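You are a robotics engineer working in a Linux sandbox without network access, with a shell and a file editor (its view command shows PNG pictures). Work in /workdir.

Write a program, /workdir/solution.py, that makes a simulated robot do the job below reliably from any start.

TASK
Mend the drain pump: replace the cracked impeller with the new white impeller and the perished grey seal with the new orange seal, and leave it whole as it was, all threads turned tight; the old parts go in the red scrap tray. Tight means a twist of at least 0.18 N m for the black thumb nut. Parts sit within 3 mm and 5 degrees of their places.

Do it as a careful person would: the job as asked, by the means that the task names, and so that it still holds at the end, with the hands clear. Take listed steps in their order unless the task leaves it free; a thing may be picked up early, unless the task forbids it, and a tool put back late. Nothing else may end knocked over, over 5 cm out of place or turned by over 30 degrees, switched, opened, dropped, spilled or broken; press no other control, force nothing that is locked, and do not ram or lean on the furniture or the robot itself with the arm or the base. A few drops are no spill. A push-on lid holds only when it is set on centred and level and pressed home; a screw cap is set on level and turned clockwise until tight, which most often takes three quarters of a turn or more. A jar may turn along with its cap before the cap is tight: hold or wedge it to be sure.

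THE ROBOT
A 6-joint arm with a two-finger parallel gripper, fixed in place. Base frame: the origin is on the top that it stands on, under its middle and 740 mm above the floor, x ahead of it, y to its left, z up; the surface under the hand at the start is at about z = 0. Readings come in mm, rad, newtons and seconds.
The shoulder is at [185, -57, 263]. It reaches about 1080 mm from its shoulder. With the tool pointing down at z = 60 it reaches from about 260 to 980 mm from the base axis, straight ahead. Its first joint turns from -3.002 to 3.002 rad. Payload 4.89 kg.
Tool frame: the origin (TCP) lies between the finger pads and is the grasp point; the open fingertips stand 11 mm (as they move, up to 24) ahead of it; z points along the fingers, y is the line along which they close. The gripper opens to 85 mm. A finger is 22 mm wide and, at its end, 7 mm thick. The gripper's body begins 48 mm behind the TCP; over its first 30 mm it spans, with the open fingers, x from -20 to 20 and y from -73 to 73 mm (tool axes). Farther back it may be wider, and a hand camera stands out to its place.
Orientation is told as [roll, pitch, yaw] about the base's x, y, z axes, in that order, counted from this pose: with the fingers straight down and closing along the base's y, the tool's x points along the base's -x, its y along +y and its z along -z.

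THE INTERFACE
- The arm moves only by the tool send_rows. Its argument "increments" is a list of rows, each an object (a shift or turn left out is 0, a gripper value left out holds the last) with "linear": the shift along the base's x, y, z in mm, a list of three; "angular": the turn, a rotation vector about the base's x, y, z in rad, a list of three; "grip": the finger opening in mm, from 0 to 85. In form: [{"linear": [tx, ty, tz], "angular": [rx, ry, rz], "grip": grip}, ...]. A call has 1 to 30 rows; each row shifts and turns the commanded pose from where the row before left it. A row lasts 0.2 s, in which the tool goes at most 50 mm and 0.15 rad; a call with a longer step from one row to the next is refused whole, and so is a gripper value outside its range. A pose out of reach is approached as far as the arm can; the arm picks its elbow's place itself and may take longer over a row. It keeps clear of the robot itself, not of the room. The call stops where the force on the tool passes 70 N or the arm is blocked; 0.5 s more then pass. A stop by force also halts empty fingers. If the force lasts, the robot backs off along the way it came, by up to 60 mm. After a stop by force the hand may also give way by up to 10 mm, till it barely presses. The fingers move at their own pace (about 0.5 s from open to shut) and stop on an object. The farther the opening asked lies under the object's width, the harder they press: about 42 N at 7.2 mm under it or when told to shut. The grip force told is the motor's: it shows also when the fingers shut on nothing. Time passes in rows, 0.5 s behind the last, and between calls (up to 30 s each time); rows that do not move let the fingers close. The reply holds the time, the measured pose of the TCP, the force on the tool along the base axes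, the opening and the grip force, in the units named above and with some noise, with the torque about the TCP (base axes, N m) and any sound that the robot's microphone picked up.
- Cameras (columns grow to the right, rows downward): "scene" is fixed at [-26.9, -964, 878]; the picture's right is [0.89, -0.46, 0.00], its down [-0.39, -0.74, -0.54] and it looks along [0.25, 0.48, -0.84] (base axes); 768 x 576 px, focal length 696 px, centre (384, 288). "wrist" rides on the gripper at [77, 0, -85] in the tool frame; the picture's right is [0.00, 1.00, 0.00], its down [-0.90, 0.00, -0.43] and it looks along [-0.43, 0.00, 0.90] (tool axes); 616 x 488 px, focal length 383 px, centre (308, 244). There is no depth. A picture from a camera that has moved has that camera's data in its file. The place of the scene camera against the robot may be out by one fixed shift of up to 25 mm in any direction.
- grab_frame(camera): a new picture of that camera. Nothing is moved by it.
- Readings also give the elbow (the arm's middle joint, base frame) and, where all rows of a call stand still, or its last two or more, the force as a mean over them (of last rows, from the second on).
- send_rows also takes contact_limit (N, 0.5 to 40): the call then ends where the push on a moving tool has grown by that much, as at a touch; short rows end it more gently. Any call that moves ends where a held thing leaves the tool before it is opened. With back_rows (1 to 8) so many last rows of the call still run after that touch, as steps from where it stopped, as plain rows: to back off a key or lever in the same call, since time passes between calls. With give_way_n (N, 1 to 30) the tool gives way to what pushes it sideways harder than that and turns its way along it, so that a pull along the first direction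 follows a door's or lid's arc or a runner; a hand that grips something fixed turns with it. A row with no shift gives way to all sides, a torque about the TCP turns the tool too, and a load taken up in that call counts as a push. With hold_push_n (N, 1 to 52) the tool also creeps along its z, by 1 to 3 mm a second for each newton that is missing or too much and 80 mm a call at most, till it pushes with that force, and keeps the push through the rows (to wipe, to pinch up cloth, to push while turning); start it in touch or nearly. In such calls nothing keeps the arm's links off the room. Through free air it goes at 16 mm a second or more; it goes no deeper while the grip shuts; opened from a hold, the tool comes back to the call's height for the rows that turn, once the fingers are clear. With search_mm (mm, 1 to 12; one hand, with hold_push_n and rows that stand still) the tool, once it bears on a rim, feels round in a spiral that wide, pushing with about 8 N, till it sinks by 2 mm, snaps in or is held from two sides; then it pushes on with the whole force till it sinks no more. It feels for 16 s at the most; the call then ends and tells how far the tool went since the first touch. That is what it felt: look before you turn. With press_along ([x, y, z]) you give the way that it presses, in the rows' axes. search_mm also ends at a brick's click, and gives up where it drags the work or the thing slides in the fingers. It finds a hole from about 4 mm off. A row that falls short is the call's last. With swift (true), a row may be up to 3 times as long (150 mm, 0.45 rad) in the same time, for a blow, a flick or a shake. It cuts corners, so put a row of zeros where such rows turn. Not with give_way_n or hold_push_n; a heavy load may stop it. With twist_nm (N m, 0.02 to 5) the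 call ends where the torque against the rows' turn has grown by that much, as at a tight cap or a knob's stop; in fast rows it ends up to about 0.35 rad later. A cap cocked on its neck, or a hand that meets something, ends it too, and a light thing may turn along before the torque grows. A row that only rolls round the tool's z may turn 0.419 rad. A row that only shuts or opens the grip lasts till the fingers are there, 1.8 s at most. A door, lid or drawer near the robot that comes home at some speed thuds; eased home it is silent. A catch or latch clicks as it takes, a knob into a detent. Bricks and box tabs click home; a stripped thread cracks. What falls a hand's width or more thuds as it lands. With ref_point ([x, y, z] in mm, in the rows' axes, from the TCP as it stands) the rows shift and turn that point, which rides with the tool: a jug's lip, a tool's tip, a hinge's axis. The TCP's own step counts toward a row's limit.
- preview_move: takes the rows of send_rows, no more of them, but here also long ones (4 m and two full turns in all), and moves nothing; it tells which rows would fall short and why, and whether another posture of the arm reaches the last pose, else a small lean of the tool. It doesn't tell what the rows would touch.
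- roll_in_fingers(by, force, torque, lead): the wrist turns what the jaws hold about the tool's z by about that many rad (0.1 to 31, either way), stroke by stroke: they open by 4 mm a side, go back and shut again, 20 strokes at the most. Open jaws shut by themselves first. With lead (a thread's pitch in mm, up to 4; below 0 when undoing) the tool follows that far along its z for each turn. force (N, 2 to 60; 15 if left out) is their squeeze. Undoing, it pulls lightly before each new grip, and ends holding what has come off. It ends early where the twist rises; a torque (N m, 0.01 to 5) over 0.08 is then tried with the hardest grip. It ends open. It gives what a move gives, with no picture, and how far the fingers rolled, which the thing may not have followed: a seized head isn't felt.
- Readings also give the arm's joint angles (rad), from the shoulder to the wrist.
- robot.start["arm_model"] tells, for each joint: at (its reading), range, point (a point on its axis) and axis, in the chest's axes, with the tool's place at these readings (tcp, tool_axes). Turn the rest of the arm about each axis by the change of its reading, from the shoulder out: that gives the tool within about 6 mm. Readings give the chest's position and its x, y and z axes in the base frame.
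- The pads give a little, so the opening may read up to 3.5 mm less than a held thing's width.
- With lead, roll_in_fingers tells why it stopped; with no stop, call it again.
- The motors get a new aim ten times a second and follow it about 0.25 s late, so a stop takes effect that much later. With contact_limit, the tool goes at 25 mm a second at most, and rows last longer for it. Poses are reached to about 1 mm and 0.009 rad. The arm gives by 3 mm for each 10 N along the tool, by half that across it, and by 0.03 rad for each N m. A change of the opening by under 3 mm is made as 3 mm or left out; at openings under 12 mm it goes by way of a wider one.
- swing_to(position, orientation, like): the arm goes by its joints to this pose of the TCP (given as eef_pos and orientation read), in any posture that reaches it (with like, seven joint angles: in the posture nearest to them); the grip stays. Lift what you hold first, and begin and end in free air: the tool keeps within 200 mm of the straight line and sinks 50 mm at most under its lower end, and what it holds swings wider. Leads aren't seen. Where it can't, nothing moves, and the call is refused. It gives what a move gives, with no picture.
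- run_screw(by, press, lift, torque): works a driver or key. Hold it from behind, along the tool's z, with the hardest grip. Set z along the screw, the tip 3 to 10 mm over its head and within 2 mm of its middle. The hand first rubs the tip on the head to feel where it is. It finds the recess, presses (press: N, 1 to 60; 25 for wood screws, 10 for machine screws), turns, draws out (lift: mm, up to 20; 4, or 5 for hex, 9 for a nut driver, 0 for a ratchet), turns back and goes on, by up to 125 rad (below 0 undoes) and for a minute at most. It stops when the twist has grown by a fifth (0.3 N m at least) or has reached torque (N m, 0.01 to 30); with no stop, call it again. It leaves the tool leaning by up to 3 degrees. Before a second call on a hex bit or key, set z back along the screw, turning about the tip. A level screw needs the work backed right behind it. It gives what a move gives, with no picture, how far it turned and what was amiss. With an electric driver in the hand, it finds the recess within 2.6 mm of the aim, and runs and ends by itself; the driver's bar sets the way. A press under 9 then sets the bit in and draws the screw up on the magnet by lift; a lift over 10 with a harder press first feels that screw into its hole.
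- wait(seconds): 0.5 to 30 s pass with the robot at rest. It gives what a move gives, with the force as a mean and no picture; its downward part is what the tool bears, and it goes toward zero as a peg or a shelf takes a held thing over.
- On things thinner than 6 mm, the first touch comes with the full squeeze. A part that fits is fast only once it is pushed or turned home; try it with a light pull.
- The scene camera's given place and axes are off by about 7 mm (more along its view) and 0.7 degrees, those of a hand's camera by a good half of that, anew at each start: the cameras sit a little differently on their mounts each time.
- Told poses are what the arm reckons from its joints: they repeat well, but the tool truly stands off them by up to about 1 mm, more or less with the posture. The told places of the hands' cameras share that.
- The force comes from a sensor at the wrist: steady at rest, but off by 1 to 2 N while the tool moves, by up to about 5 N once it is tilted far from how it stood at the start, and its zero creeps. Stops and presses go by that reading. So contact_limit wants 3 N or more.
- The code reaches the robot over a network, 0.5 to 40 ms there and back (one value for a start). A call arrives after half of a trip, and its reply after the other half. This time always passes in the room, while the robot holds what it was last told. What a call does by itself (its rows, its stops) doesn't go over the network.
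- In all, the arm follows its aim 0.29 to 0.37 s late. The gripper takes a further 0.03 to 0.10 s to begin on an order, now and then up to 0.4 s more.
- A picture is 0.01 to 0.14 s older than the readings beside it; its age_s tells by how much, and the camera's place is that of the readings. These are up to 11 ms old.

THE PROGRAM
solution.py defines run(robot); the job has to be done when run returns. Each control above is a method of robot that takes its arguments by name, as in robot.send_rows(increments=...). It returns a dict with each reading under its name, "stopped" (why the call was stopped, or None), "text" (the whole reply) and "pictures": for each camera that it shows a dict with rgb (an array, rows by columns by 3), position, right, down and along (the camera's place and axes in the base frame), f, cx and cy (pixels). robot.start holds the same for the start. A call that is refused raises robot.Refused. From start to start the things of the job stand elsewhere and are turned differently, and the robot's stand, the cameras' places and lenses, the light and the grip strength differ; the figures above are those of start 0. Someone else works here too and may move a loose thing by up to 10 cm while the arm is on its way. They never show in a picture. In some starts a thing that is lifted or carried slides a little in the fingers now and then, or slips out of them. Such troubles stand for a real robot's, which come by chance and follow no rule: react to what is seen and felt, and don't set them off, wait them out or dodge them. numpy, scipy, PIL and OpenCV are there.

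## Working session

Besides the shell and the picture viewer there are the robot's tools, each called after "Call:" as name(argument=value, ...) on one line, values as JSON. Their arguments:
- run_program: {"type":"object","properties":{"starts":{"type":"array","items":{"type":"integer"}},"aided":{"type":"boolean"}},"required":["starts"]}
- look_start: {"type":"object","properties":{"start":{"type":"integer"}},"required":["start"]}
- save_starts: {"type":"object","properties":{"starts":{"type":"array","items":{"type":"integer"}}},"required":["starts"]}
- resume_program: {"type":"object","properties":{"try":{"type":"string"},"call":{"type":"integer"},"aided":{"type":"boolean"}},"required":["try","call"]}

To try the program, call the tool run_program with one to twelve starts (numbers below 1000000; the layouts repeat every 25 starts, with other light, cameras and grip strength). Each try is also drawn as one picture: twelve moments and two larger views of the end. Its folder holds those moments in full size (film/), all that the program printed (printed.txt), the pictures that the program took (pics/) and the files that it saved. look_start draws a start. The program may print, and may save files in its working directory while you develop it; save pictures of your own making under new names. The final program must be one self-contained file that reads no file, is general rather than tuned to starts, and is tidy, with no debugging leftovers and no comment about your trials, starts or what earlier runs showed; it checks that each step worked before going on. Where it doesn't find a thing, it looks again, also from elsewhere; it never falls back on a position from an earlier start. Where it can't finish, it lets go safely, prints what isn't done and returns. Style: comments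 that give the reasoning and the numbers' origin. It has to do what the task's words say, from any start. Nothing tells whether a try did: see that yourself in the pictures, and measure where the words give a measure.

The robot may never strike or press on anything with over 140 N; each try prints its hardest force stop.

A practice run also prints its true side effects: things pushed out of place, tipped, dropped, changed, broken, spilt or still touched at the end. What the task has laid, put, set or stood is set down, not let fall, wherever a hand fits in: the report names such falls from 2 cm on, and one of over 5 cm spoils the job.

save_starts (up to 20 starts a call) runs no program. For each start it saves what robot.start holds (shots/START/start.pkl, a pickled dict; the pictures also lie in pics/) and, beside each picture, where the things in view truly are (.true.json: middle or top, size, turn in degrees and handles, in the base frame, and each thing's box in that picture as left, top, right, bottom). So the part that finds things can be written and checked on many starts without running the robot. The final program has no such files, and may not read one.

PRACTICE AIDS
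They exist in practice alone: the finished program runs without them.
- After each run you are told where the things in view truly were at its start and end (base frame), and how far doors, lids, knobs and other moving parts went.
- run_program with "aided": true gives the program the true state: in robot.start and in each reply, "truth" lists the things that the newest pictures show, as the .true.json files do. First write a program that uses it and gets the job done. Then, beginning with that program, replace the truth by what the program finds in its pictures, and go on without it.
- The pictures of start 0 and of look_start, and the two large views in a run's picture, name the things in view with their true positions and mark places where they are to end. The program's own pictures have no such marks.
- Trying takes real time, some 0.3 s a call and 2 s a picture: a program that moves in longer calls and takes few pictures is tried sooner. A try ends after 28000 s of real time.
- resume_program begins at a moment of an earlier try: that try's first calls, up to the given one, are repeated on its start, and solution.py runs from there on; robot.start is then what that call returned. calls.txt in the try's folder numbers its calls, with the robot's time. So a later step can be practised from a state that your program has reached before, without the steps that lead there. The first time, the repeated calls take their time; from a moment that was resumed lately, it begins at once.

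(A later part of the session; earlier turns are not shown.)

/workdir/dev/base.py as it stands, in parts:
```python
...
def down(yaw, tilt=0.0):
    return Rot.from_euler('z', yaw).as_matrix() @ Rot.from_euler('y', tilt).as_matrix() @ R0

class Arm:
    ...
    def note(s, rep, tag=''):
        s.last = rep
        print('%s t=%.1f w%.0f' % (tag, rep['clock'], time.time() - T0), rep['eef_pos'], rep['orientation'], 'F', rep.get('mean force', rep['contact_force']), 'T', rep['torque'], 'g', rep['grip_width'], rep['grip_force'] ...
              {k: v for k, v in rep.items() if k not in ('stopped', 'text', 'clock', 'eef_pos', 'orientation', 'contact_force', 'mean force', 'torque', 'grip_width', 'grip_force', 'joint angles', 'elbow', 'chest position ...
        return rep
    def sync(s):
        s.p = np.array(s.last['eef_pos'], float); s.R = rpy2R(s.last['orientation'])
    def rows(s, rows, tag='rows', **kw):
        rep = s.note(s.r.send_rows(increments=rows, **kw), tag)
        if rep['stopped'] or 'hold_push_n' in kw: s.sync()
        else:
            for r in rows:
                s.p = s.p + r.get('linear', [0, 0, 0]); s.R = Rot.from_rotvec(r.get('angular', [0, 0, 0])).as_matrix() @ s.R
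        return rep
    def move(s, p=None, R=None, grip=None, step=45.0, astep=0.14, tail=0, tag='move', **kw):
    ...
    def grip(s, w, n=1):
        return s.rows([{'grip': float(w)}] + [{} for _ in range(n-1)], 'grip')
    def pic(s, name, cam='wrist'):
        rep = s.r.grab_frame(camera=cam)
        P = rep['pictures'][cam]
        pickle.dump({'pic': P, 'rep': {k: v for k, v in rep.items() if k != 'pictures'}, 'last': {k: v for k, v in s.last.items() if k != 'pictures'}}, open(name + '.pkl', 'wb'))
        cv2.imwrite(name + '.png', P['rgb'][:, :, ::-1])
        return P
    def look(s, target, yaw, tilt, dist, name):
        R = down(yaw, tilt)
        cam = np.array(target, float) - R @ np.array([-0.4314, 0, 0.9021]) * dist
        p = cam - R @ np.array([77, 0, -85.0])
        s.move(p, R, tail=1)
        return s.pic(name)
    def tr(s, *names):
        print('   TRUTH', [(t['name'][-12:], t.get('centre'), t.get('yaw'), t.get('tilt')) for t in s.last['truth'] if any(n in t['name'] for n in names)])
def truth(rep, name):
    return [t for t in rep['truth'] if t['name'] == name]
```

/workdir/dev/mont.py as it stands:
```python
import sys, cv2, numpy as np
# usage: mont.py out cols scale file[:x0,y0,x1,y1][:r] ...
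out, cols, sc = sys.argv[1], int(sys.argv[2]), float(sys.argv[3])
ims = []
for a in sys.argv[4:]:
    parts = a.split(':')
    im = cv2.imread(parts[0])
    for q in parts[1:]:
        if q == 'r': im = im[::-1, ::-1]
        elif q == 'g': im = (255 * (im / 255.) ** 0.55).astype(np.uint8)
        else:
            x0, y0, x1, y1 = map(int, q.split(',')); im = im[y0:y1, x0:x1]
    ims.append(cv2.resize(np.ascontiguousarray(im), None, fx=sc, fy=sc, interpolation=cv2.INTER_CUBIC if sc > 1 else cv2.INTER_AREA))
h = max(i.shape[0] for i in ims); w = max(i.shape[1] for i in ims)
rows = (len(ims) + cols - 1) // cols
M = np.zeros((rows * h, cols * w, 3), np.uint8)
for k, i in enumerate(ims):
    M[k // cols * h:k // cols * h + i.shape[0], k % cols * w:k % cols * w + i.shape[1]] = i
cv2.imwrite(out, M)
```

```bash
cd /workdir; R=$(ls -d runs/* | tail -1); sed -e 's/, /,/g' $R/printed.txt | cut -c1-170 | grep -vE "^(spin)" | head -150;  python3 dev/mont.py pics/m2.png 3 2.0 $R/j0.png:130,110,440,380:g $R/j1.png:130,110,440,380:g $R/k0.png:130,110,440,380:g $R/k1.png:130,110,440,380:g $R/k3.png:130,110,440,380:g $R/k4.png:130,110,440,380:g; python3 dev/mont.py pics/m3.png 4 1.3 $R/j4.png:100,170,460,480 $R/l1.png:100,170,460,480 $R/l2.png:100,170,460,480 $R/l3.png:100,170,460,480 $R/l4.png:100,170,460,480 $R/l6.png:100,170,460,480 $R/l8.png:100,170,460,480 $R/l9.png:100,170,460,480
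```

```text
move t=234.8 w957 [192.3,-699.8,186.0] [0.004,0.0,0.248] F [0.2,0.4,-0.4] T [-0.06,0.02,-0.02] g 14.8 42.1 j7 -1.822  
move t=236.2 w962 [192.3,-700.3,58.3] [0.003,0.0,0.249] F [-0.3,-0.1,0.4] T [0.01,-0.04,0.02] g 14.8 42.5 j7 -1.822  
move t=238.3 w973 [192.2,-700.2,51.2] [0.003,0.0,0.249] F [0.2,-0.2,0.9] T [0.0,0.01,0.02] g 14.8 41.6 j7 -1.822 stopped in row 8: the force on the tool changed by as muc
grip t=239.4 w976 [192.2,-700.2,51.2] [0.003,0.0,0.249] F [0.1,0.15,0.44] T [-0.03,0.02,0.0] g 30.3 0.1 j7 -1.822  
move t=240.9 w979 [192.4,-699.8,200.1] [0.0,0.0,0.249] F [0.3,0.2,-0.4] T [-0.03,0.03,0.0] g 85.1 0.1 j7 -1.822  
   TRUTH [('ked impeller',[191.0,-690.0,25.0],15.0,0)]
move t=242.9 w981 [277.9,-463.5,142.3] [-0.007,0.442,0.248] F [0.1,-0.6,-0.2] T [0.09,-0.03,-0.02] g 85.1 0.0 j7 -1.429  
move t=245.1 w989 [249.8,-471.0,137.7] [0.0,-0.304,0.248] F [-0.1,0.8,2.5] T [0.0,0.02,-0.07] g 85.1 0.3 j7 -1.861  
move t=246.5 w995 [246.5,-472.2,190.5] [-0.003,-0.004,0.248] F [-0.3,0.1,-0.7] T [-0.02,-0.06,0.01] g 85.1 0.1 j7 -1.712  
move t=248.9 w1000 [246.4,-472.2,190.2] [-0.002,0.0,-1.317] F [-0.3,0.1,-0.4] T [-0.02,-0.04,-0.01] g 85.1 0.0 j7 -0.143  
move t=250.2 w1003 [246.1,-471.9,129.9] [-0.002,0.0,-1.317] F [0.0,-0.2,0.1] T [0.01,-0.01,0.02] g 68.5 0.0 j7 -0.143  
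fine t=251.1 w1005 [246.0,-472.1,110.1] [-0.002,0.0,-1.317] F [-0.2,-0.5,0.3] T [0.08,-0.06,0.01] g 68.5 0.0 j7 -0.145  
fine t=252.0 w1006 [245.5,-473.0,109.9] [-0.002,0.0,-1.317] F [-0.2,-0.2,0.0] T [0.04,-0.06,0.01] g 68.5 0.1 j7 -0.145  
fine t=252.9 w1007 [246.4,-472.7,109.9] [-0.002,0.0,-1.317] F [0.1,-0.2,-0.5] T [0.02,-0.01,0.01] g 68.5 0.1 j7 -0.143  
move t=256.3 w1017 [246.0,-473.0,91.7] [0.0,0.0,-1.318] F [0.1,-0.3,1.0] T [0.06,0.01,0.02] g 68.5 0.0 j7 -0.145 stopped in row 15: the force on the tool changed by as mu
move t=257.2 w1020 [246.0,-472.9,94.7] [-0.002,0.0,-1.318] F [0.0,0.0,-0.1] T [-0.02,-0.01,0.0] g 68.5 0.0 j7 -0.143  
grip t=258.7 w1028 [245.9,-473.0,95.2] [-0.002,-0.002,-1.318] F [-0.15,-0.06,0.45] T [0.02,-0.16,0.01] g 55.9 32.9 j7 -0.143  
move t=260.2 w1038 [246.1,-472.9,96.0] [-0.002,-0.002,-1.318] F [0.09,0.06,-2.98] T [-0.05,0.0,0.0] g 55.9 31.8 j7 -0.143  
   TRUTH [('pump motor',[246.0,-473.0,70.0],-76.0,0),('ed grey seal',[246.0,-472.0,82.0],-76.0,0)]
move t=261.7 w1047 [246.2,-472.7,98.1] [-0.002,0.0,-1.318] F [-0.04,0.24,-3.58] T [0.0,-0.01,-0.01] g 55.9 32.4 j7 -0.143  
   TRUTH [('pump motor',[246.0,-473.0,70.0],-76.0,0),('ed grey seal',[246.0,-472.0,84.0],-76.0,0)]
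move t=263.2 w1055 [246.1,-472.9,100.1] [-0.004,-0.002,-1.318] F [0.04,-0.07,-3.23] T [0.01,0.0,-0.02] g 55.9 32.5 j7 -0.143  
   TRUTH [('pump motor',[246.0,-473.0,70.0],-76.0,0),('ed grey seal',[246.0,-472.0,86.0],-76.0,0)]
move t=264.7 w1063 [246.2,-472.9,102.9] [-0.004,-0.002,-1.318] F [0.21,0.01,-2.08] T [-0.02,0.02,0.0] g 55.9 32.6 j7 -0.143  
   TRUTH [('pump motor',[246.0,-473.0,70.0],-76.0,0),('ed grey seal',[246.0,-472.0,89.0],-76.0,0)]
move t=266.1 w1069 [246.1,-472.9,104.9] [-0.002,-0.002,-1.318] F [-0.02,-0.03,-0.65] T [0.02,-0.01,-0.01] g 55.9 32.9 j7 -0.143  
   TRUTH [('pump motor',[246.0,-473.0,70.0],-76.0,0),('ed grey seal',[246.0,-472.0,91.0],-76.0,0)]
move t=267.6 w1074 [246.2,-472.8,106.6] [-0.002,-0.002,-1.318] F [0.01,-0.09,-0.98] T [0.01,-0.03,-0.01] g 55.9 32.4 j7 -0.143  
   TRUTH [('pump motor',[246.0,-473.0,70.0],-76.0,0),('ed grey seal',[246.0,-472.0,93.0],-76.0,0)]
move t=269.1 w1078 [246.0,-472.9,108.9] [-0.002,-0.002,-1.318] F [0.15,-0.43,-0.8] T [0.05,0.0,-0.01] g 55.9 32.5 j7 -0.145  
   TRUTH [('pump motor',[246.0,-473.0,70.0],-76.0,0),('ed grey seal',[246.0,-472.0,95.0],-76.0,0)]
move t=270.6 w1083 [246.0,-472.6,110.9] [-0.002,-0.002,-1.318] F [0.1,-0.1,-0.68] T [-0.01,0.0,0.01] g 55.9 32.1 j7 -0.145  
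   TRUTH [('pump motor',[246.0,-473.0,70.0],-76.0,0),('ed grey seal',[246.0,-472.0,97.0],-76.0,0)]
move t=272.1 w1087 [246.0,-472.9,112.5] [-0.004,-0.002,-1.318] F [-0.16,0.07,-0.71] T [0.01,-0.04,0.0] g 55.9 32.5 j7 -0.145  
   TRUTH [('pump motor',[246.0,-473.0,70.0],-76.0,0),('ed grey seal',[246.0,-472.0,99.0],-76.0,0)]
move t=273.6 w1090 [246.1,-472.5,114.6] [-0.004,-0.002,-1.318] F [-0.11,-0.35,-1.03] T [0.07,-0.04,0.0] g 55.9 33.1 j7 -0.145  
   TRUTH [('pump motor',[246.0,-473.0,70.0],-76.0,0),('ed grey seal',[246.0,-472.0,101.0],-76.0,0)]
move t=275.0 w1095 [245.9,-472.8,116.5] [-0.002,-0.002,-1.318] F [-0.07,-0.23,-0.76] T [0.05,-0.01,0.0] g 54.4 25.4 j7 -0.145  
   TRUTH [('pump motor',[246.0,-473.0,70.0],-76.0,0),('ed grey seal',[246.0,-472.0,102.0],-76.0,0)]
move t=277.2 w1100 [245.8,-472.7,118.4] [-0.002,-0.002,-1.318] F [-0.32,-0.33,-0.71] T [0.06,-0.06,0.01] g 55.5 27.5 j7 -0.145  
   TRUTH [('pump motor',[246.0,-473.0,70.0],-76.0,0),('ed grey seal',[246.0,-472.0,102.0],-76.0,0)]
move t=278.3 w1103 [245.8,-472.8,140.7] [-0.004,-0.004,-1.318] F [0.3,-0.2,-0.6] T [0.02,0.03,0.0] g 49.6 0.1 j7 -0.145 stopped in row 3: the held thing left the tool; th
   TRUTH [('pump motor',[246.0,-473.0,70.0],-76.0,0),('ed grey seal',[244.0,-473.0,89.0],-76.0,9)]
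move t=281.4 w1109 [192.1,-764.3,186.2] [0.003,-0.004,0.253] F [0.1,0.2,-0.6] T [-0.05,0.01,0.0] g 49.2 0.2 j7 -1.827  
move t=282.9 w1112 [192.5,-767.2,53.6] [-0.019,0.002,0.255] F [1.5,-3.3,14.4] T [-0.38,0.05,0.02] g 51.1 4.8 j7 -1.829  
move t=285.6 w1125 [192.6,-765.2,35.9] [-0.009,0.005,0.253] F [-0.1,0.1,3.3] T [-0.01,-0.02,0.02] g 49.2 0.6 j7 -1.826 stopped in row 11: the force on the tool changed by
move t=287.2 w1132 [192.0,-764.4,36.3] [-0.005,0.001,0.255] F [-0.1,0.2,2.9] T [0.02,-0.02,0.01] g 52.9 0.7 j7 -1.827  
grip t=288.3 w1137 [192.1,-764.4,35.8] [0.0,-0.004,0.255] F [-0.03,0.44,2.53] T [-0.04,-0.05,0.01] g 66.2 0.9 j7 -1.829  
move t=289.8 w1139 [191.5,-763.9,199.5] [0.005,0.004,0.255] F [0.1,0.0,-0.6] T [0.01,0.01,0.01] g 85.1 0.1 j7 -1.827  
   TRUTH [('ed grey seal',[245.0,-473.0,89.0],-76.0,9)]
move t=291.1 w1141 [161.9,-740.0,152.6] [0.01,-0.004,0.246] F [0.7,-0.2,0.3] T [0.0,0.07,0.0] g 85.1 0.1 j7 -1.861  
move t=293.2 w1144 [245.7,-471.9,219.1] [0.009,-0.002,0.246] F [0.0,-0.5,-0.3] T [0.06,-0.02,0.0] g 85.1 0.1 j7 -1.709  
move t=294.9 w1146 [277.7,-464.2,141.7] [0.009,0.442,0.244] F [0.0,-0.3,-0.6] T [0.03,0.0,0.0] g 85.1 0.1 j7 -1.421  
move t=297.4 w1149 [227.3,-476.2,139.9] [0.01,-0.602,0.25] F [-0.5,0.2,0.3] T [-0.08,0.0,-0.08] g 85.1 0.0 j7 -2.1  
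move t=299.3 w1151 [245.1,-471.7,169.6] [0.009,-0.002,0.25] F [-0.3,0.3,-0.6] T [-0.03,-0.05,0.0] g 85.1 0.0 j7 -1.714  
move t=301.7 w1155 [245.3,-471.9,169.5] [0.009,0.0,-1.321] F [-0.14,0.11,-0.79] T [-0.06,-0.05,0.0] g 85.1 0.1 j7 -0.147  
move t=304.1 w1159 [245.2,-471.6,169.3] [0.009,-0.004,-2.892] F [-0.4,0.0,-0.6] T [0.0,-0.08,0.02] g 85.1 0.1 j7 1.429  
move t=306.5 w1162 [245.1,-471.9,169.2] [0.007,-0.007,1.82] F [-0.1,-0.6,-0.4] T [0.09,-0.03,0.01] g 85.1 0.1 j7 3.002  
move t=309.7 w1167 [245.3,-471.8,169.3] [0.014,-0.005,-1.325] F [0.2,-0.2,-0.1] T [0.01,0.04,0.01] g 85.1 0.1 j7 -0.147  
move t=311.4 w1168 [364.9,-291.9,169.0] [0.01,-0.007,-1.325] F [-0.1,-0.6,-0.4] T [0.1,-0.05,0.0] g 68.5 0.0 j7 0.232  
move t=312.9 w1169 [365.3,-292.5,69.2] [0.012,-0.004,-1.325] F [0.0,0.2,0.0] T [-0.03,-0.01,0.02] g 68.5 0.1 j7 0.23  
fine t=313.8 w1171 [365.5,-292.9,40.3] [0.012,-0.004,-1.325] F [0.0,-0.7,0.1] T [0.09,-0.02,-0.02] g 68.5 0.2 j7 0.23  
fine t=314.7 w1173 [366.4,-293.3,40.0] [0.012,-0.004,-1.325] F [-0.1,-0.5,-0.2] T [0.08,-0.02,0.0] g 68.5 0.1 j7 0.232  
fine t=315.6 w1174 [366.4,-293.3,40.0] [0.012,-0.004,-1.325] F [-0.1,-0.4,0.0] T [0.05,-0.01,-0.01] g 68.5 0.1 j7 0.232  
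move t=318.5 w1181 [365.9,-292.8,26.1] [0.012,-0.004,-1.325] F [0.2,0.0,0.6] T [-0.01,0.0,0.01] g 68.5 0.0 j7 0.232 stopped in row 12: the force on the tool changed by as
move t=319.4 w1183 [365.6,-293.0,30.5] [0.012,-0.005,-1.325] F [0.2,-0.3,-0.7] T [0.05,0.01,0.0] g 68.5 0.1 j7 0.232  
grip t=320.9 w1190 [365.6,-293.1,30.5] [0.012,-0.005,-1.325] F [0.28,-0.28,-0.4] T [0.05,0.0,-0.01] g 55.5 0.7 j7 0.232  
grip t=322.4 w1199 [365.6,-293.0,30.5] [0.012,-0.004,-1.325] F [0.2,-0.34,-0.24] T [0.08,0.02,-0.02] g 50.0 1.0 j7 0.232  
grip t=324.0 w1207 [365.8,-293.0,31.2] [0.011,-0.004,-1.325] F [-0.15,0.1,1.4] T [0.05,0.02,0.0] g 44.0 1.8 j7 0.232  
grip t=325.5 w1214 [365.9,-293.0,30.9] [0.011,-0.004,-1.325] F [0.06,-0.51,-0.16] T [0.08,-0.01,0.01] g 64.0 0.0 j7 0.234  
   TRUTH [(' orange seal',[366.0,-293.0,15.0],-46.0,0)]
grip t=327.0 w1219 [365.9,-293.0,30.8] [0.011,-0.004,-1.325] F [0.09,-0.62,-0.53] T [0.09,-0.04,0.01] g 55.1 0.7 j7 0.234  
move t=328.7 w1224 [365.9,-292.9,50.5] [0.011,-0.004,-1.325] F [-0.1,0.1,-1.0] T [-0.02,-0.02,0.01] g 55.5 1.5 j7 0.234  
   TRUTH [(' orange seal',[366.0,-292.0,30.0],-46.0,0)]
move t=330.0 w1227 [366.1,-292.9,169.6] [0.012,-0.005,-1.325] F [0.2,-0.2,-0.7] T [0.04,0.02,0.01] g 55.1 0.0 j7 0.234  
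move t=331.7 w1229 [245.7,-472.4,170.0] [0.014,-0.003,-1.325] F [0.3,-0.1,-0.4] T [0.03,0.04,0.0] g 55.1 0.0 j7 -0.147  
move t=332.8 w1231 [245.8,-472.4,134.4] [0.012,-0.004,-1.325] F [0.1,0.0,0.2] T [0.0,0.01,0.01] g 55.1 0.0 j7 -0.145  
   TRUTH [(' orange seal',[366.0,-293.0,15.0],-46.0,0)]
fine t=333.7 w1233 [245.8,-472.6,116.0] [0.012,-0.004,-1.325] F [-0.1,-0.3,0.4] T [0.04,-0.02,0.0] g 55.1 0.0 j7 -0.145  
fine t=334.6 w1234 [245.8,-472.5,114.9] [0.012,-0.004,-1.325] F [-0.3,-0.6,0.3] T [0.08,-0.06,0.0] g 55.1 0.0 j7 -0.145  
move t=337.3 w1243 [246.4,-473.3,106.5] [0.01,-0.004,-1.325] F [0.2,0.1,1.0] T [-0.04,0.04,0.03] g 55.1 0.3 j7 -0.143 stopped in row 11: the force on the tool changed by 
   TRUTH [('pump motor',[246.0,-473.0,70.0],-76.0,0),(' orange seal',[366.0,-293.0,15.0],-46.0,0)]
move t=338.9 w1251 [246.5,-472.9,106.4] [0.009,-0.005,-1.325] F [-0.38,-0.31,2.54] T [-0.09,0.07,0.03] g 55.1 0.2 j7 -0.143  
   TRUTH [('pump motor',[246.0,-473.0,70.0],-76.0,0),(' orange seal',[366.0,-293.0,15.0],-46.0,0)]
move t=340.3 w1258 [245.8,-473.1,105.9] [0.005,-0.005,-1.325] F [-1.34,1.31,6.72] T [-0.04,0.17,-0.01] g 55.5 2.2 j7 -0.14  
   TRUTH [('pump motor',[246.0,-473.0,70.0],-76.0,0),(' orange seal',[366.0,-293.0,15.0],-46.0,0)]
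move t=341.8 w1264 [245.5,-473.1,105.5] [0.002,-0.007,-1.325] F [-1.87,0.02,9.11] T [-0.1,0.27,0.0] g 55.9 2.7 j7 -0.14  
   TRUTH [('pump motor',[246.0,-473.0,70.0],-76.0,0),(' orange seal',[366.0,-293.0,15.0],-46.0,0)]
move t=344.0 w1273 [245.7,-472.5,100.2] [0.009,-0.005,-1.326] F [-2.08,-0.31,5.99] T [0.06,0.06,0.02] g 57.0 6.9 j7 -0.141  
   TRUTH [('pump motor',[246.0,-473.0,70.0],-76.0,0),(' orange seal',[366.0,-293.0,15.0],-46.0,0)]
move t=345.5 w1279 [245.7,-472.5,100.2] [0.009,-0.003,-1.326] F [-3.28,1.33,4.22] T [0.11,0.08,0.01] g 57.0 7.6 j7 -0.141  
   TRUTH [('pump motor',[246.0,-473.0,70.0],-76.0,0),(' orange seal',[366.0,-293.0,15.0],-46.0,0)]
move t=346.9 w1286 [245.7,-472.9,99.4] [0.011,-0.005,-1.326] F [-3.06,1.62,7.09] T [0.06,0.06,0.0] g 57.0 7.4 j7 -0.143  
   TRUTH [('pump motor',[246.0,-473.0,70.0],-76.0,0),(' orange seal',[366.0,-293.0,15.0],-46.0,0)]
move t=348.4 w1294 [245.7,-472.8,98.8] [0.012,-0.007,-1.327] F [-0.99,1.09,7.23] T [0.08,-0.04,0.0] g 57.0 7.7 j7 -0.145  
   TRUTH [('pump motor',[246.0,-473.0,70.0],-76.0,0),(' orange seal',[366.0,-293.0,15.0],-46.0,0)]
move t=349.9 w1299 [246.0,-473.5,97.0] [0.01,-0.009,-1.327] F [-1.25,0.56,7.19] T [0.02,0.01,0.01] g 57.0 7.3 j7 -0.143  
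   TRUTH [('pump motor',[246.0,-473.0,70.0],-76.0,0),(' orange seal',[366.0,-293.0,15.0],-46.0,0)]
```

View /workdir/pics/m2.png

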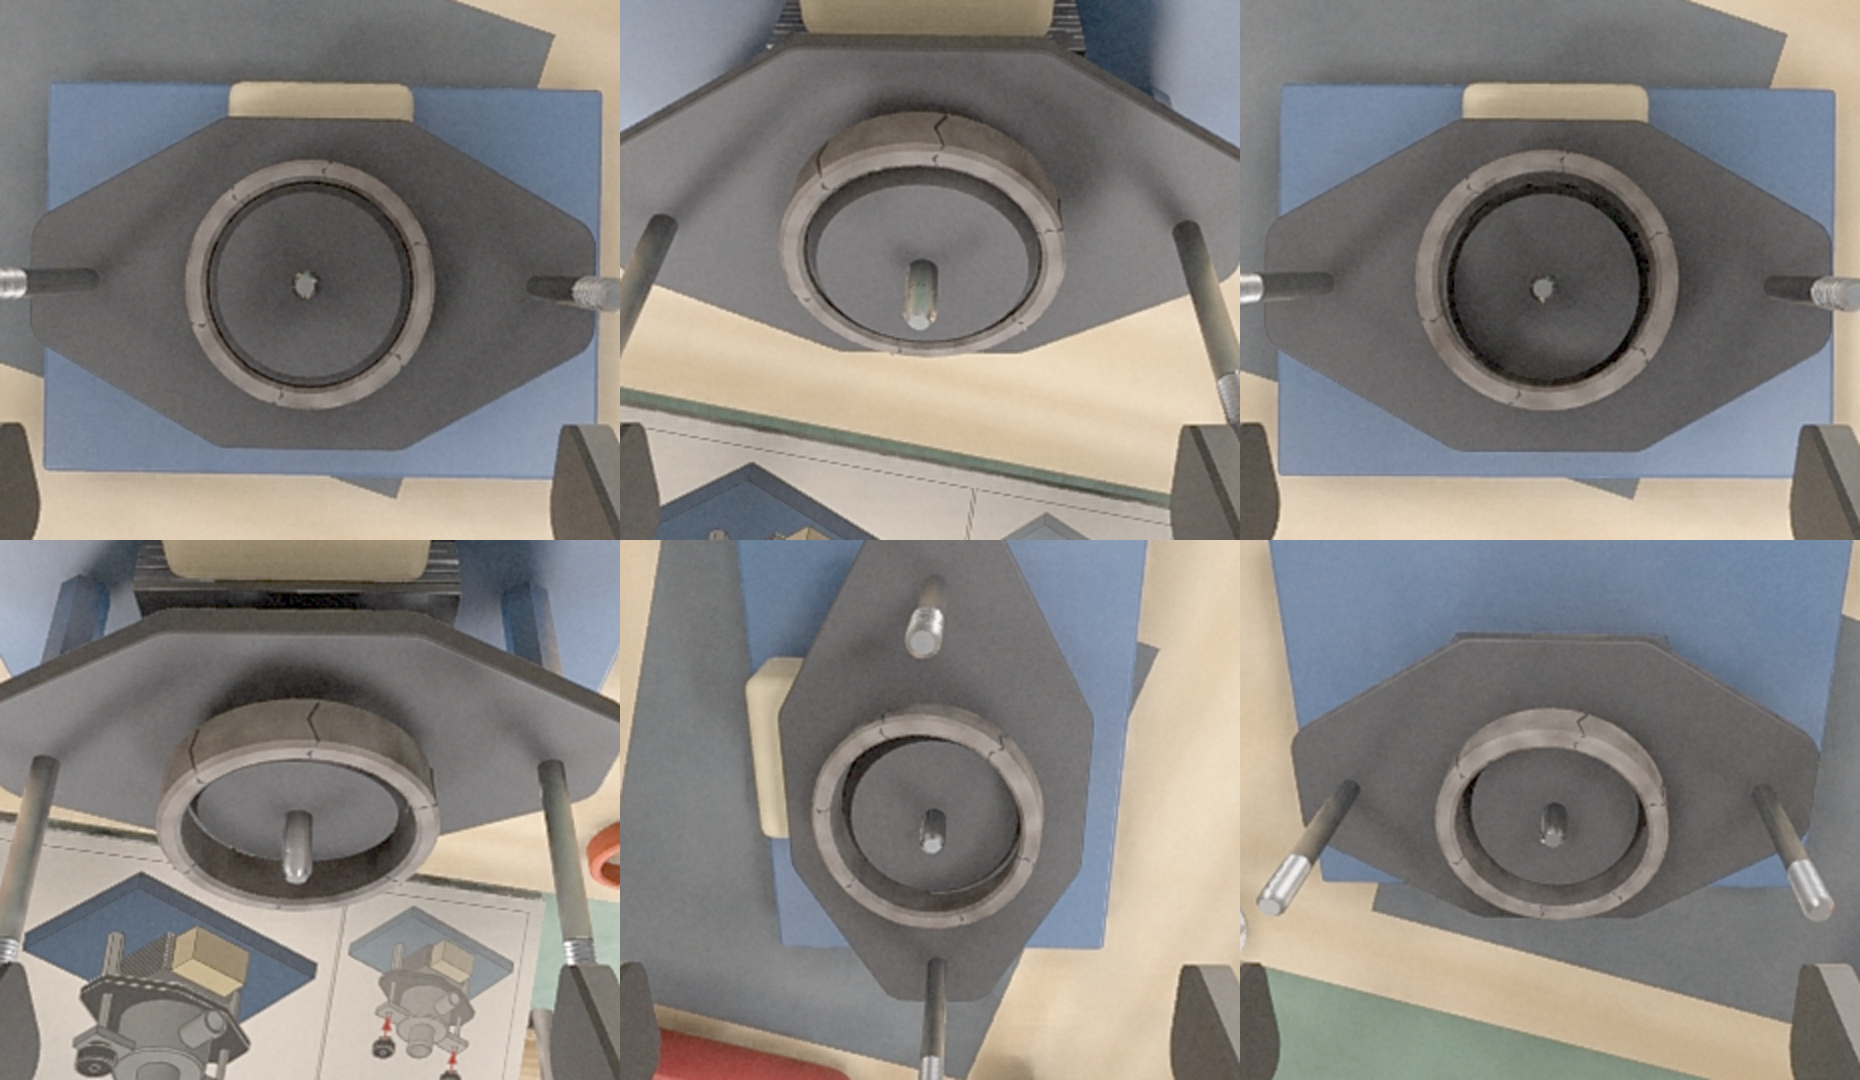

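View /workdir/pics/m3.png

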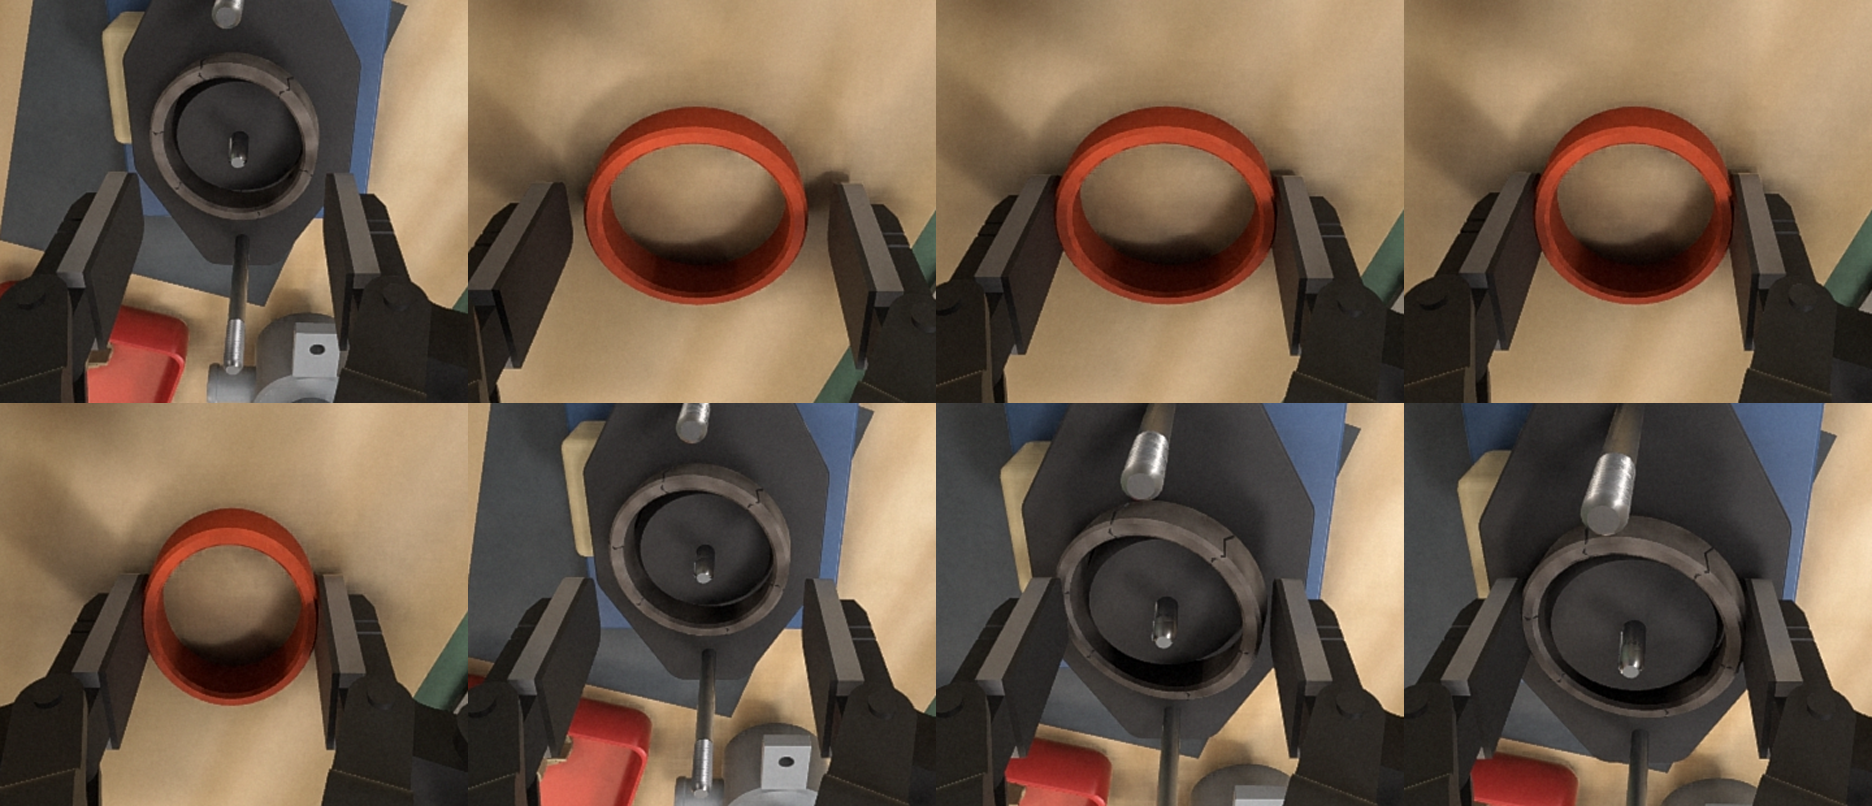

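```bash
cd /workdir; python3 - <<'EOF'
s=open('dev/base.py').read()
s=s.replace("(rep['stopped'] or '')[:110],","(rep['stopped'] or '')[:75],").replace("""if k not in ('stopped',""","""if not k.startswith('stopped') and k not in ('stopped',""")
open('dev/base.py','w').write(s)
EOF
cat > dev/e6.py <<'EOF'
def fine(a, p, n=2):
    a.move(p)
    for _ in range(n):
        e = np.array(p, float) - a.last['eef_pos']
        if np.abs(e).max() < 0.25: break
        a.rows([{'linear': list(map(float, e * 0.8))}], 'fine')
    a.sync()
def T(a, name):
    return truth(a.last, name)[0]
def run(robot):
    a = Arm(robot)
    C = np.array([245.9, -472.7]); Y = 0.25 - math.pi / 2
    ey = np.array([-math.sin(Y), math.cos(Y)])
    a.move([192, -695, 186], down(Y))
    a.move([192, -695, 58])
    a.move([192, -695, 45], contact_limit=3, step=1.5)
    a.grip(26); a.move([192, -695, 200]); a.pic('t0'); a.tr('crack')
    a.move([*C, 200], grip=68); a.move([*C, 130], tail=1); a.pic('j2')
    a.move([*C, 95.5], step=10)
    a.grip(0, 3)
    for k in range(10):
        a.move(a.p + [0, 0, 4], tail=2); a.tr('perish')
        if a.last['stopped']: break
    a.pic('j3')
    if T(a, 'perished grey seal')['centre'][2] < 100:
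        print('DROPPED; again')
        a.grip(68); a.move([*C, 97], step=10); a.grip(49, 3)
        for k in range(10):
            a.move(a.p + [0, 0, 4], tail=2); a.tr('perish')
            if a.last['stopped']: break
        a.pic('j4')
    if T(a, 'perished grey seal')['centre'][2] < 100:
        print('DROPPED; wall')
        t = T(a, 'perished grey seal')
        p = np.array(t['centre'][:2]) + 24.5 * ey
        a.move([*C, 150], grip=16); a.move([*p, 150]); a.move([*p, 113], step=5, contact_limit=4); a.grip(0, 3); a.pic('j5')
        for k in range(5):
            a.move(a.p + [0, 0, 8], tail=2); a.tr('perish')
    a.move([*a.p[:2], 186], step=20); a.tr('perish')
    a.move([192, -755, 186], step=25); a.pic('j6'); a.tr('perish')
    a.move([192, -755, 48])
    a.move([192, -755, 25], contact_limit=3, step=1.5)
    a.move(a.p + [0, 0, 0.5])
    a.grip(62 if a.last['grip_width'] > 12 else 14); a.move([192, -755, 200]); a.tr('perish')
    a.look([192, -734, 13], Y, 0, 250, 't1')
    a.move([*C, 220], grip=85)
    a.look([*C, 92], Y, 0.445, 170, 'k0')
    a.move([*C, 170], down(Y), tail=1); a.pic('k1')
    a.move([*C, 140], tail=1); a.pic('k2')
    S = np.array([366, -293]); p = S + 24.5 * ey
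    a.move([*C, 170]); a.move([*p, 170], grip=18); a.move([*p, 70], tail=1); a.pic('l0')
    fine(a, [*p, 21 - 5 + 24.4])
    a.grip(0, 3); a.pic('l1'); a.tr('orange')
    a.move(a.p + [0, 0, 30], step=10, tail=1); a.pic('l2'); a.tr('orange')
    a.move([*p, 175]); t = T(a, 'new orange seal'); off = np.array(t['centre']) - a.last['eef_pos']; print('off', off)
    p = C - off[:2]
    a.move([*p, 175]); a.move([*p, 140], tail=1); a.pic('l3'); a.tr('orange')
    fine(a, [*p, 123]); a.pic('l4'); a.tr('orange')
    a.move([*p, 105], contact_limit=4, step=1.0); a.tr('orange', 'motor'); a.pic('l5')
    for k in range(3):
        a.move(a.p + [0, 0, -1.5], tail=3); a.tr('orange', 'motor')
        if a.last['mean force'][2] > 8: break
    a.rows([{'linear': [0, 0, 1.0]}])
    a.grip(13, 2); a.tr('orange', 'motor')
    a.move([*p, 135], step=10); a.tr('orange', 'motor')
    a.move([*C, 135], grip=45, tail=1); a.pic('l6')
    a.move([*C, 118]); a.move([*C, 104], contact_limit=6, step=1.0); a.tr('orange', 'motor')
    for k in range(6):
        a.move(a.p + [0, 0, -2], tail=3); a.tr('orange', 'motor')
        if a.last['mean force'][2] > 25: break
    a.move([*C, 140], tail=1); a.pic('l7'); a.tr('orange', 'motor')
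    I = np.array([128, -357]); yi = math.radians(-79)
    a.move([*C, 190], grip=28); a.move([*I, 190], down(yi)); a.move([*I, 90], tail=1); a.pic('m0')
    fine(a, [*I, 47]); a.grip(0, 3); a.pic('m1')
    a.move([*I, 180]); a.move([*C, 180], down(Y), tail=1); a.pic('m2'); a.tr('white')
    fine(a, [*C, 145]); a.pic('m3')
    a.move([*C, 122], contact_limit=4, step=1.0); a.tr('white', 'motor')
    for k in range(10):
        a.move(a.p + [0, 0, -2], tail=3); a.tr('white', 'motor')
        if a.last['mean force'][2] > 35: break
    a.sync(); a.pic('m4')
EOF
cat dev/base.py dev/e6.py > solution.py
```

```text
(no output)
```

Call:
resume_program(try="runs/007_start0", call=117, aided=true)

```text
start 0: the program ran to its end; ended at 365 s after 118 calls; force stops 0; side effects: wp impeller is still touched; picture: runs/009_start0/film.png
truly, at the start (base frame, mm): pump motor middle [246.0, -473.0, 70.0], turned -76.0 degrees; new orange seal middle [366.0, -293.0, 15.0], turned -47.0 degrees; grey pump chamber middle [233.0, -476.0, 110.0], turned -76.0 degrees; new white impeller middle [128.0, -357.0, 21.0], turned -79.0 degrees; black thumb nut middle [233.0, -420.0, 126.0], turned -76.0 degrees; black thumb nut middle [259.0, -525.0, 126.0], turned -76.0 degrees; tray top [192.0, -734.0, 13.0], turned -94.0 degrees
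truly, at the end (base frame, mm): pump motor middle [246.0, -473.0, 70.0], turned -76.0 degrees; new orange seal middle [266.0, -470.0, 95.0], turned -38.0 degrees; grey pump chamber middle [317.0, -664.0, 44.0], turned -77.0 degrees; new white impeller middle [247.0, -474.0, 113.0], turned -75.0 degrees; black thumb nut middle [251.0, -300.0, 18.0], turned -19.0 degrees; black thumb nut middle [250.0, -241.0, 18.0], turned -17.0 degrees; cracked impeller middle [204.0, -693.0, 25.0], turned -77.0 degrees; perished grey seal middle [245.0, -473.0, 82.0], turned -82.0 degrees; tray top [199.0, -732.0, 13.0], turned -94.0 degrees; pump repair board middle [257.0, -528.0, 5.0], turned -94.0 degrees; drain pump leaflet middle [527.0, -518.0, 133.0], turned -94.0 degrees; red scrap tray middle [199.0, -732.0, 23.0], turned -94.0 degrees
, ('ite impeller', [246.0, -472.0, 119.0], -75.0, 1)]
move t=351.3 w310 [246.0, -472.8, 144.7] [-0.009, 0.002, -1.316] F [-2.51, 0.14, 4.19] T [0.05, 0.05, 0.02] g 14.8 41.8 j7 -0.143  
   TRUTH [('pump motor', [246.0, -473.0, 70.0], -76.0, 0), ('ite impeller', [246.0, -473.0, 119.0], -75.0, 1)]
move t=352.8 w317 [245.8, -472.6, 144.0] [-0.009, -0.002, -1.316] F [-2.84, -1.35, 6.12] T [-0.06, 0.04, 0.01] g 14.8 41.5 j7 -0.143  
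   TRUTH [('pump motor', [246.0, -473.0, 70.0], -76.0, 0), ('ite impeller', [246.0, -473.0, 118.0], -75.0, 1)]
move t=354.3 w324 [244.8, -473.0, 142.8] [-0.004, -0.002, -1.318] F [-3.94, -0.74, 9.68] T [-0.05, 0.15, 0.01] g 14.8 42.4 j7 -0.147  
   TRUTH [('pump motor', [246.0, -473.0, 70.0], -76.0, 0), ('ite impeller', [245.0, -473.0, 117.0], -75.0, 1)]
move t=355.8 w331 [245.4, -473.5, 142.1] [-0.007, -0.004, -1.318] F [-5.44, -0.53, 11.33] T [-0.06, 0.19, 0.01] g 14.8 42.1 j7 -0.145  
   TRUTH [('pump motor', [246.0, -473.0, 70.0], -76.0, 0), ('ite impeller', [245.0, -473.0, 116.0], -75.0, 1)]
move t=357.3 w338 [245.3, -473.5, 140.5] [-0.005, -0.005, -1.318] F [-4.12, -1.4, 12.02] T [-0.05, 0.14, 0.02] g 14.8 41.8 j7 -0.145  
   TRUTH [('pump motor', [246.0, -473.0, 70.0], -76.0, 0), ('ite impeller', [245.0, -473.0, 114.0], -75.0, 1)]
move t=358.8 w346 [246.3, -473.7, 139.8] [0.0, -0.002, -1.316] F [-2.07, 0.7, 15.71] T [0.11, -0.02, 0.01] g 14.8 41.7 j7 -0.147  
   TRUTH [('pump motor', [246.0, -473.0, 70.0], -76.0, 0), ('ite impeller', [246.0, -474.0, 114.0], -75.0, 1)]
move t=360.2 w355 [246.8, -473.7, 139.3] [0.003, -0.004, -1.316] F [-0.7, 1.18, 18.97] T [0.14, -0.05, 0.0] g 14.8 41.8 j7 -0.147  
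   TRUTH [('pump motor', [246.0, -473.0, 70.0], -76.0, 0), ('ite impeller', [247.0, -474.0, 113.0], -75.0, 1)]
move t=361.7 w366 [246.7, -473.7, 139.0] [0.003, -0.004, -1.316] F [-0.5, 2.42, 24.17] T [0.17, -0.06, -0.01] g 14.8 41.6 j7 -0.147  
   TRUTH [('pump motor', [246.0, -473.0, 70.0], -76.0, 0), ('ite impeller', [247.0, -474.0, 113.0], -75.0, 1)]
move t=363.2 w378 [246.7, -473.7, 138.9] [0.002, -0.002, -1.316] F [-1.05, 3.89, 29.39] T [0.23, 0.0, -0.01] g 14.8 42.1 j7 -0.147  
   TRUTH [('pump motor', [246.0, -473.0, 70.0], -76.0, 0), ('ite impeller', [247.0, -474.0, 113.0], -75.0, 1)]
move t=364.7 w388 [246.6, -473.7, 138.6] [0.002, -0.004, -1.316] F [-1.32, 4.65, 32.0] T [0.24, -0.03, 0.01] g 14.8 42.0 j7 -0.147  
   TRUTH [('pump motor', [246.0, -473.0, 70.0], -76.0, 0), ('ite impeller', [247.0, -474.0, 113.0], -75.0, 0)]
```

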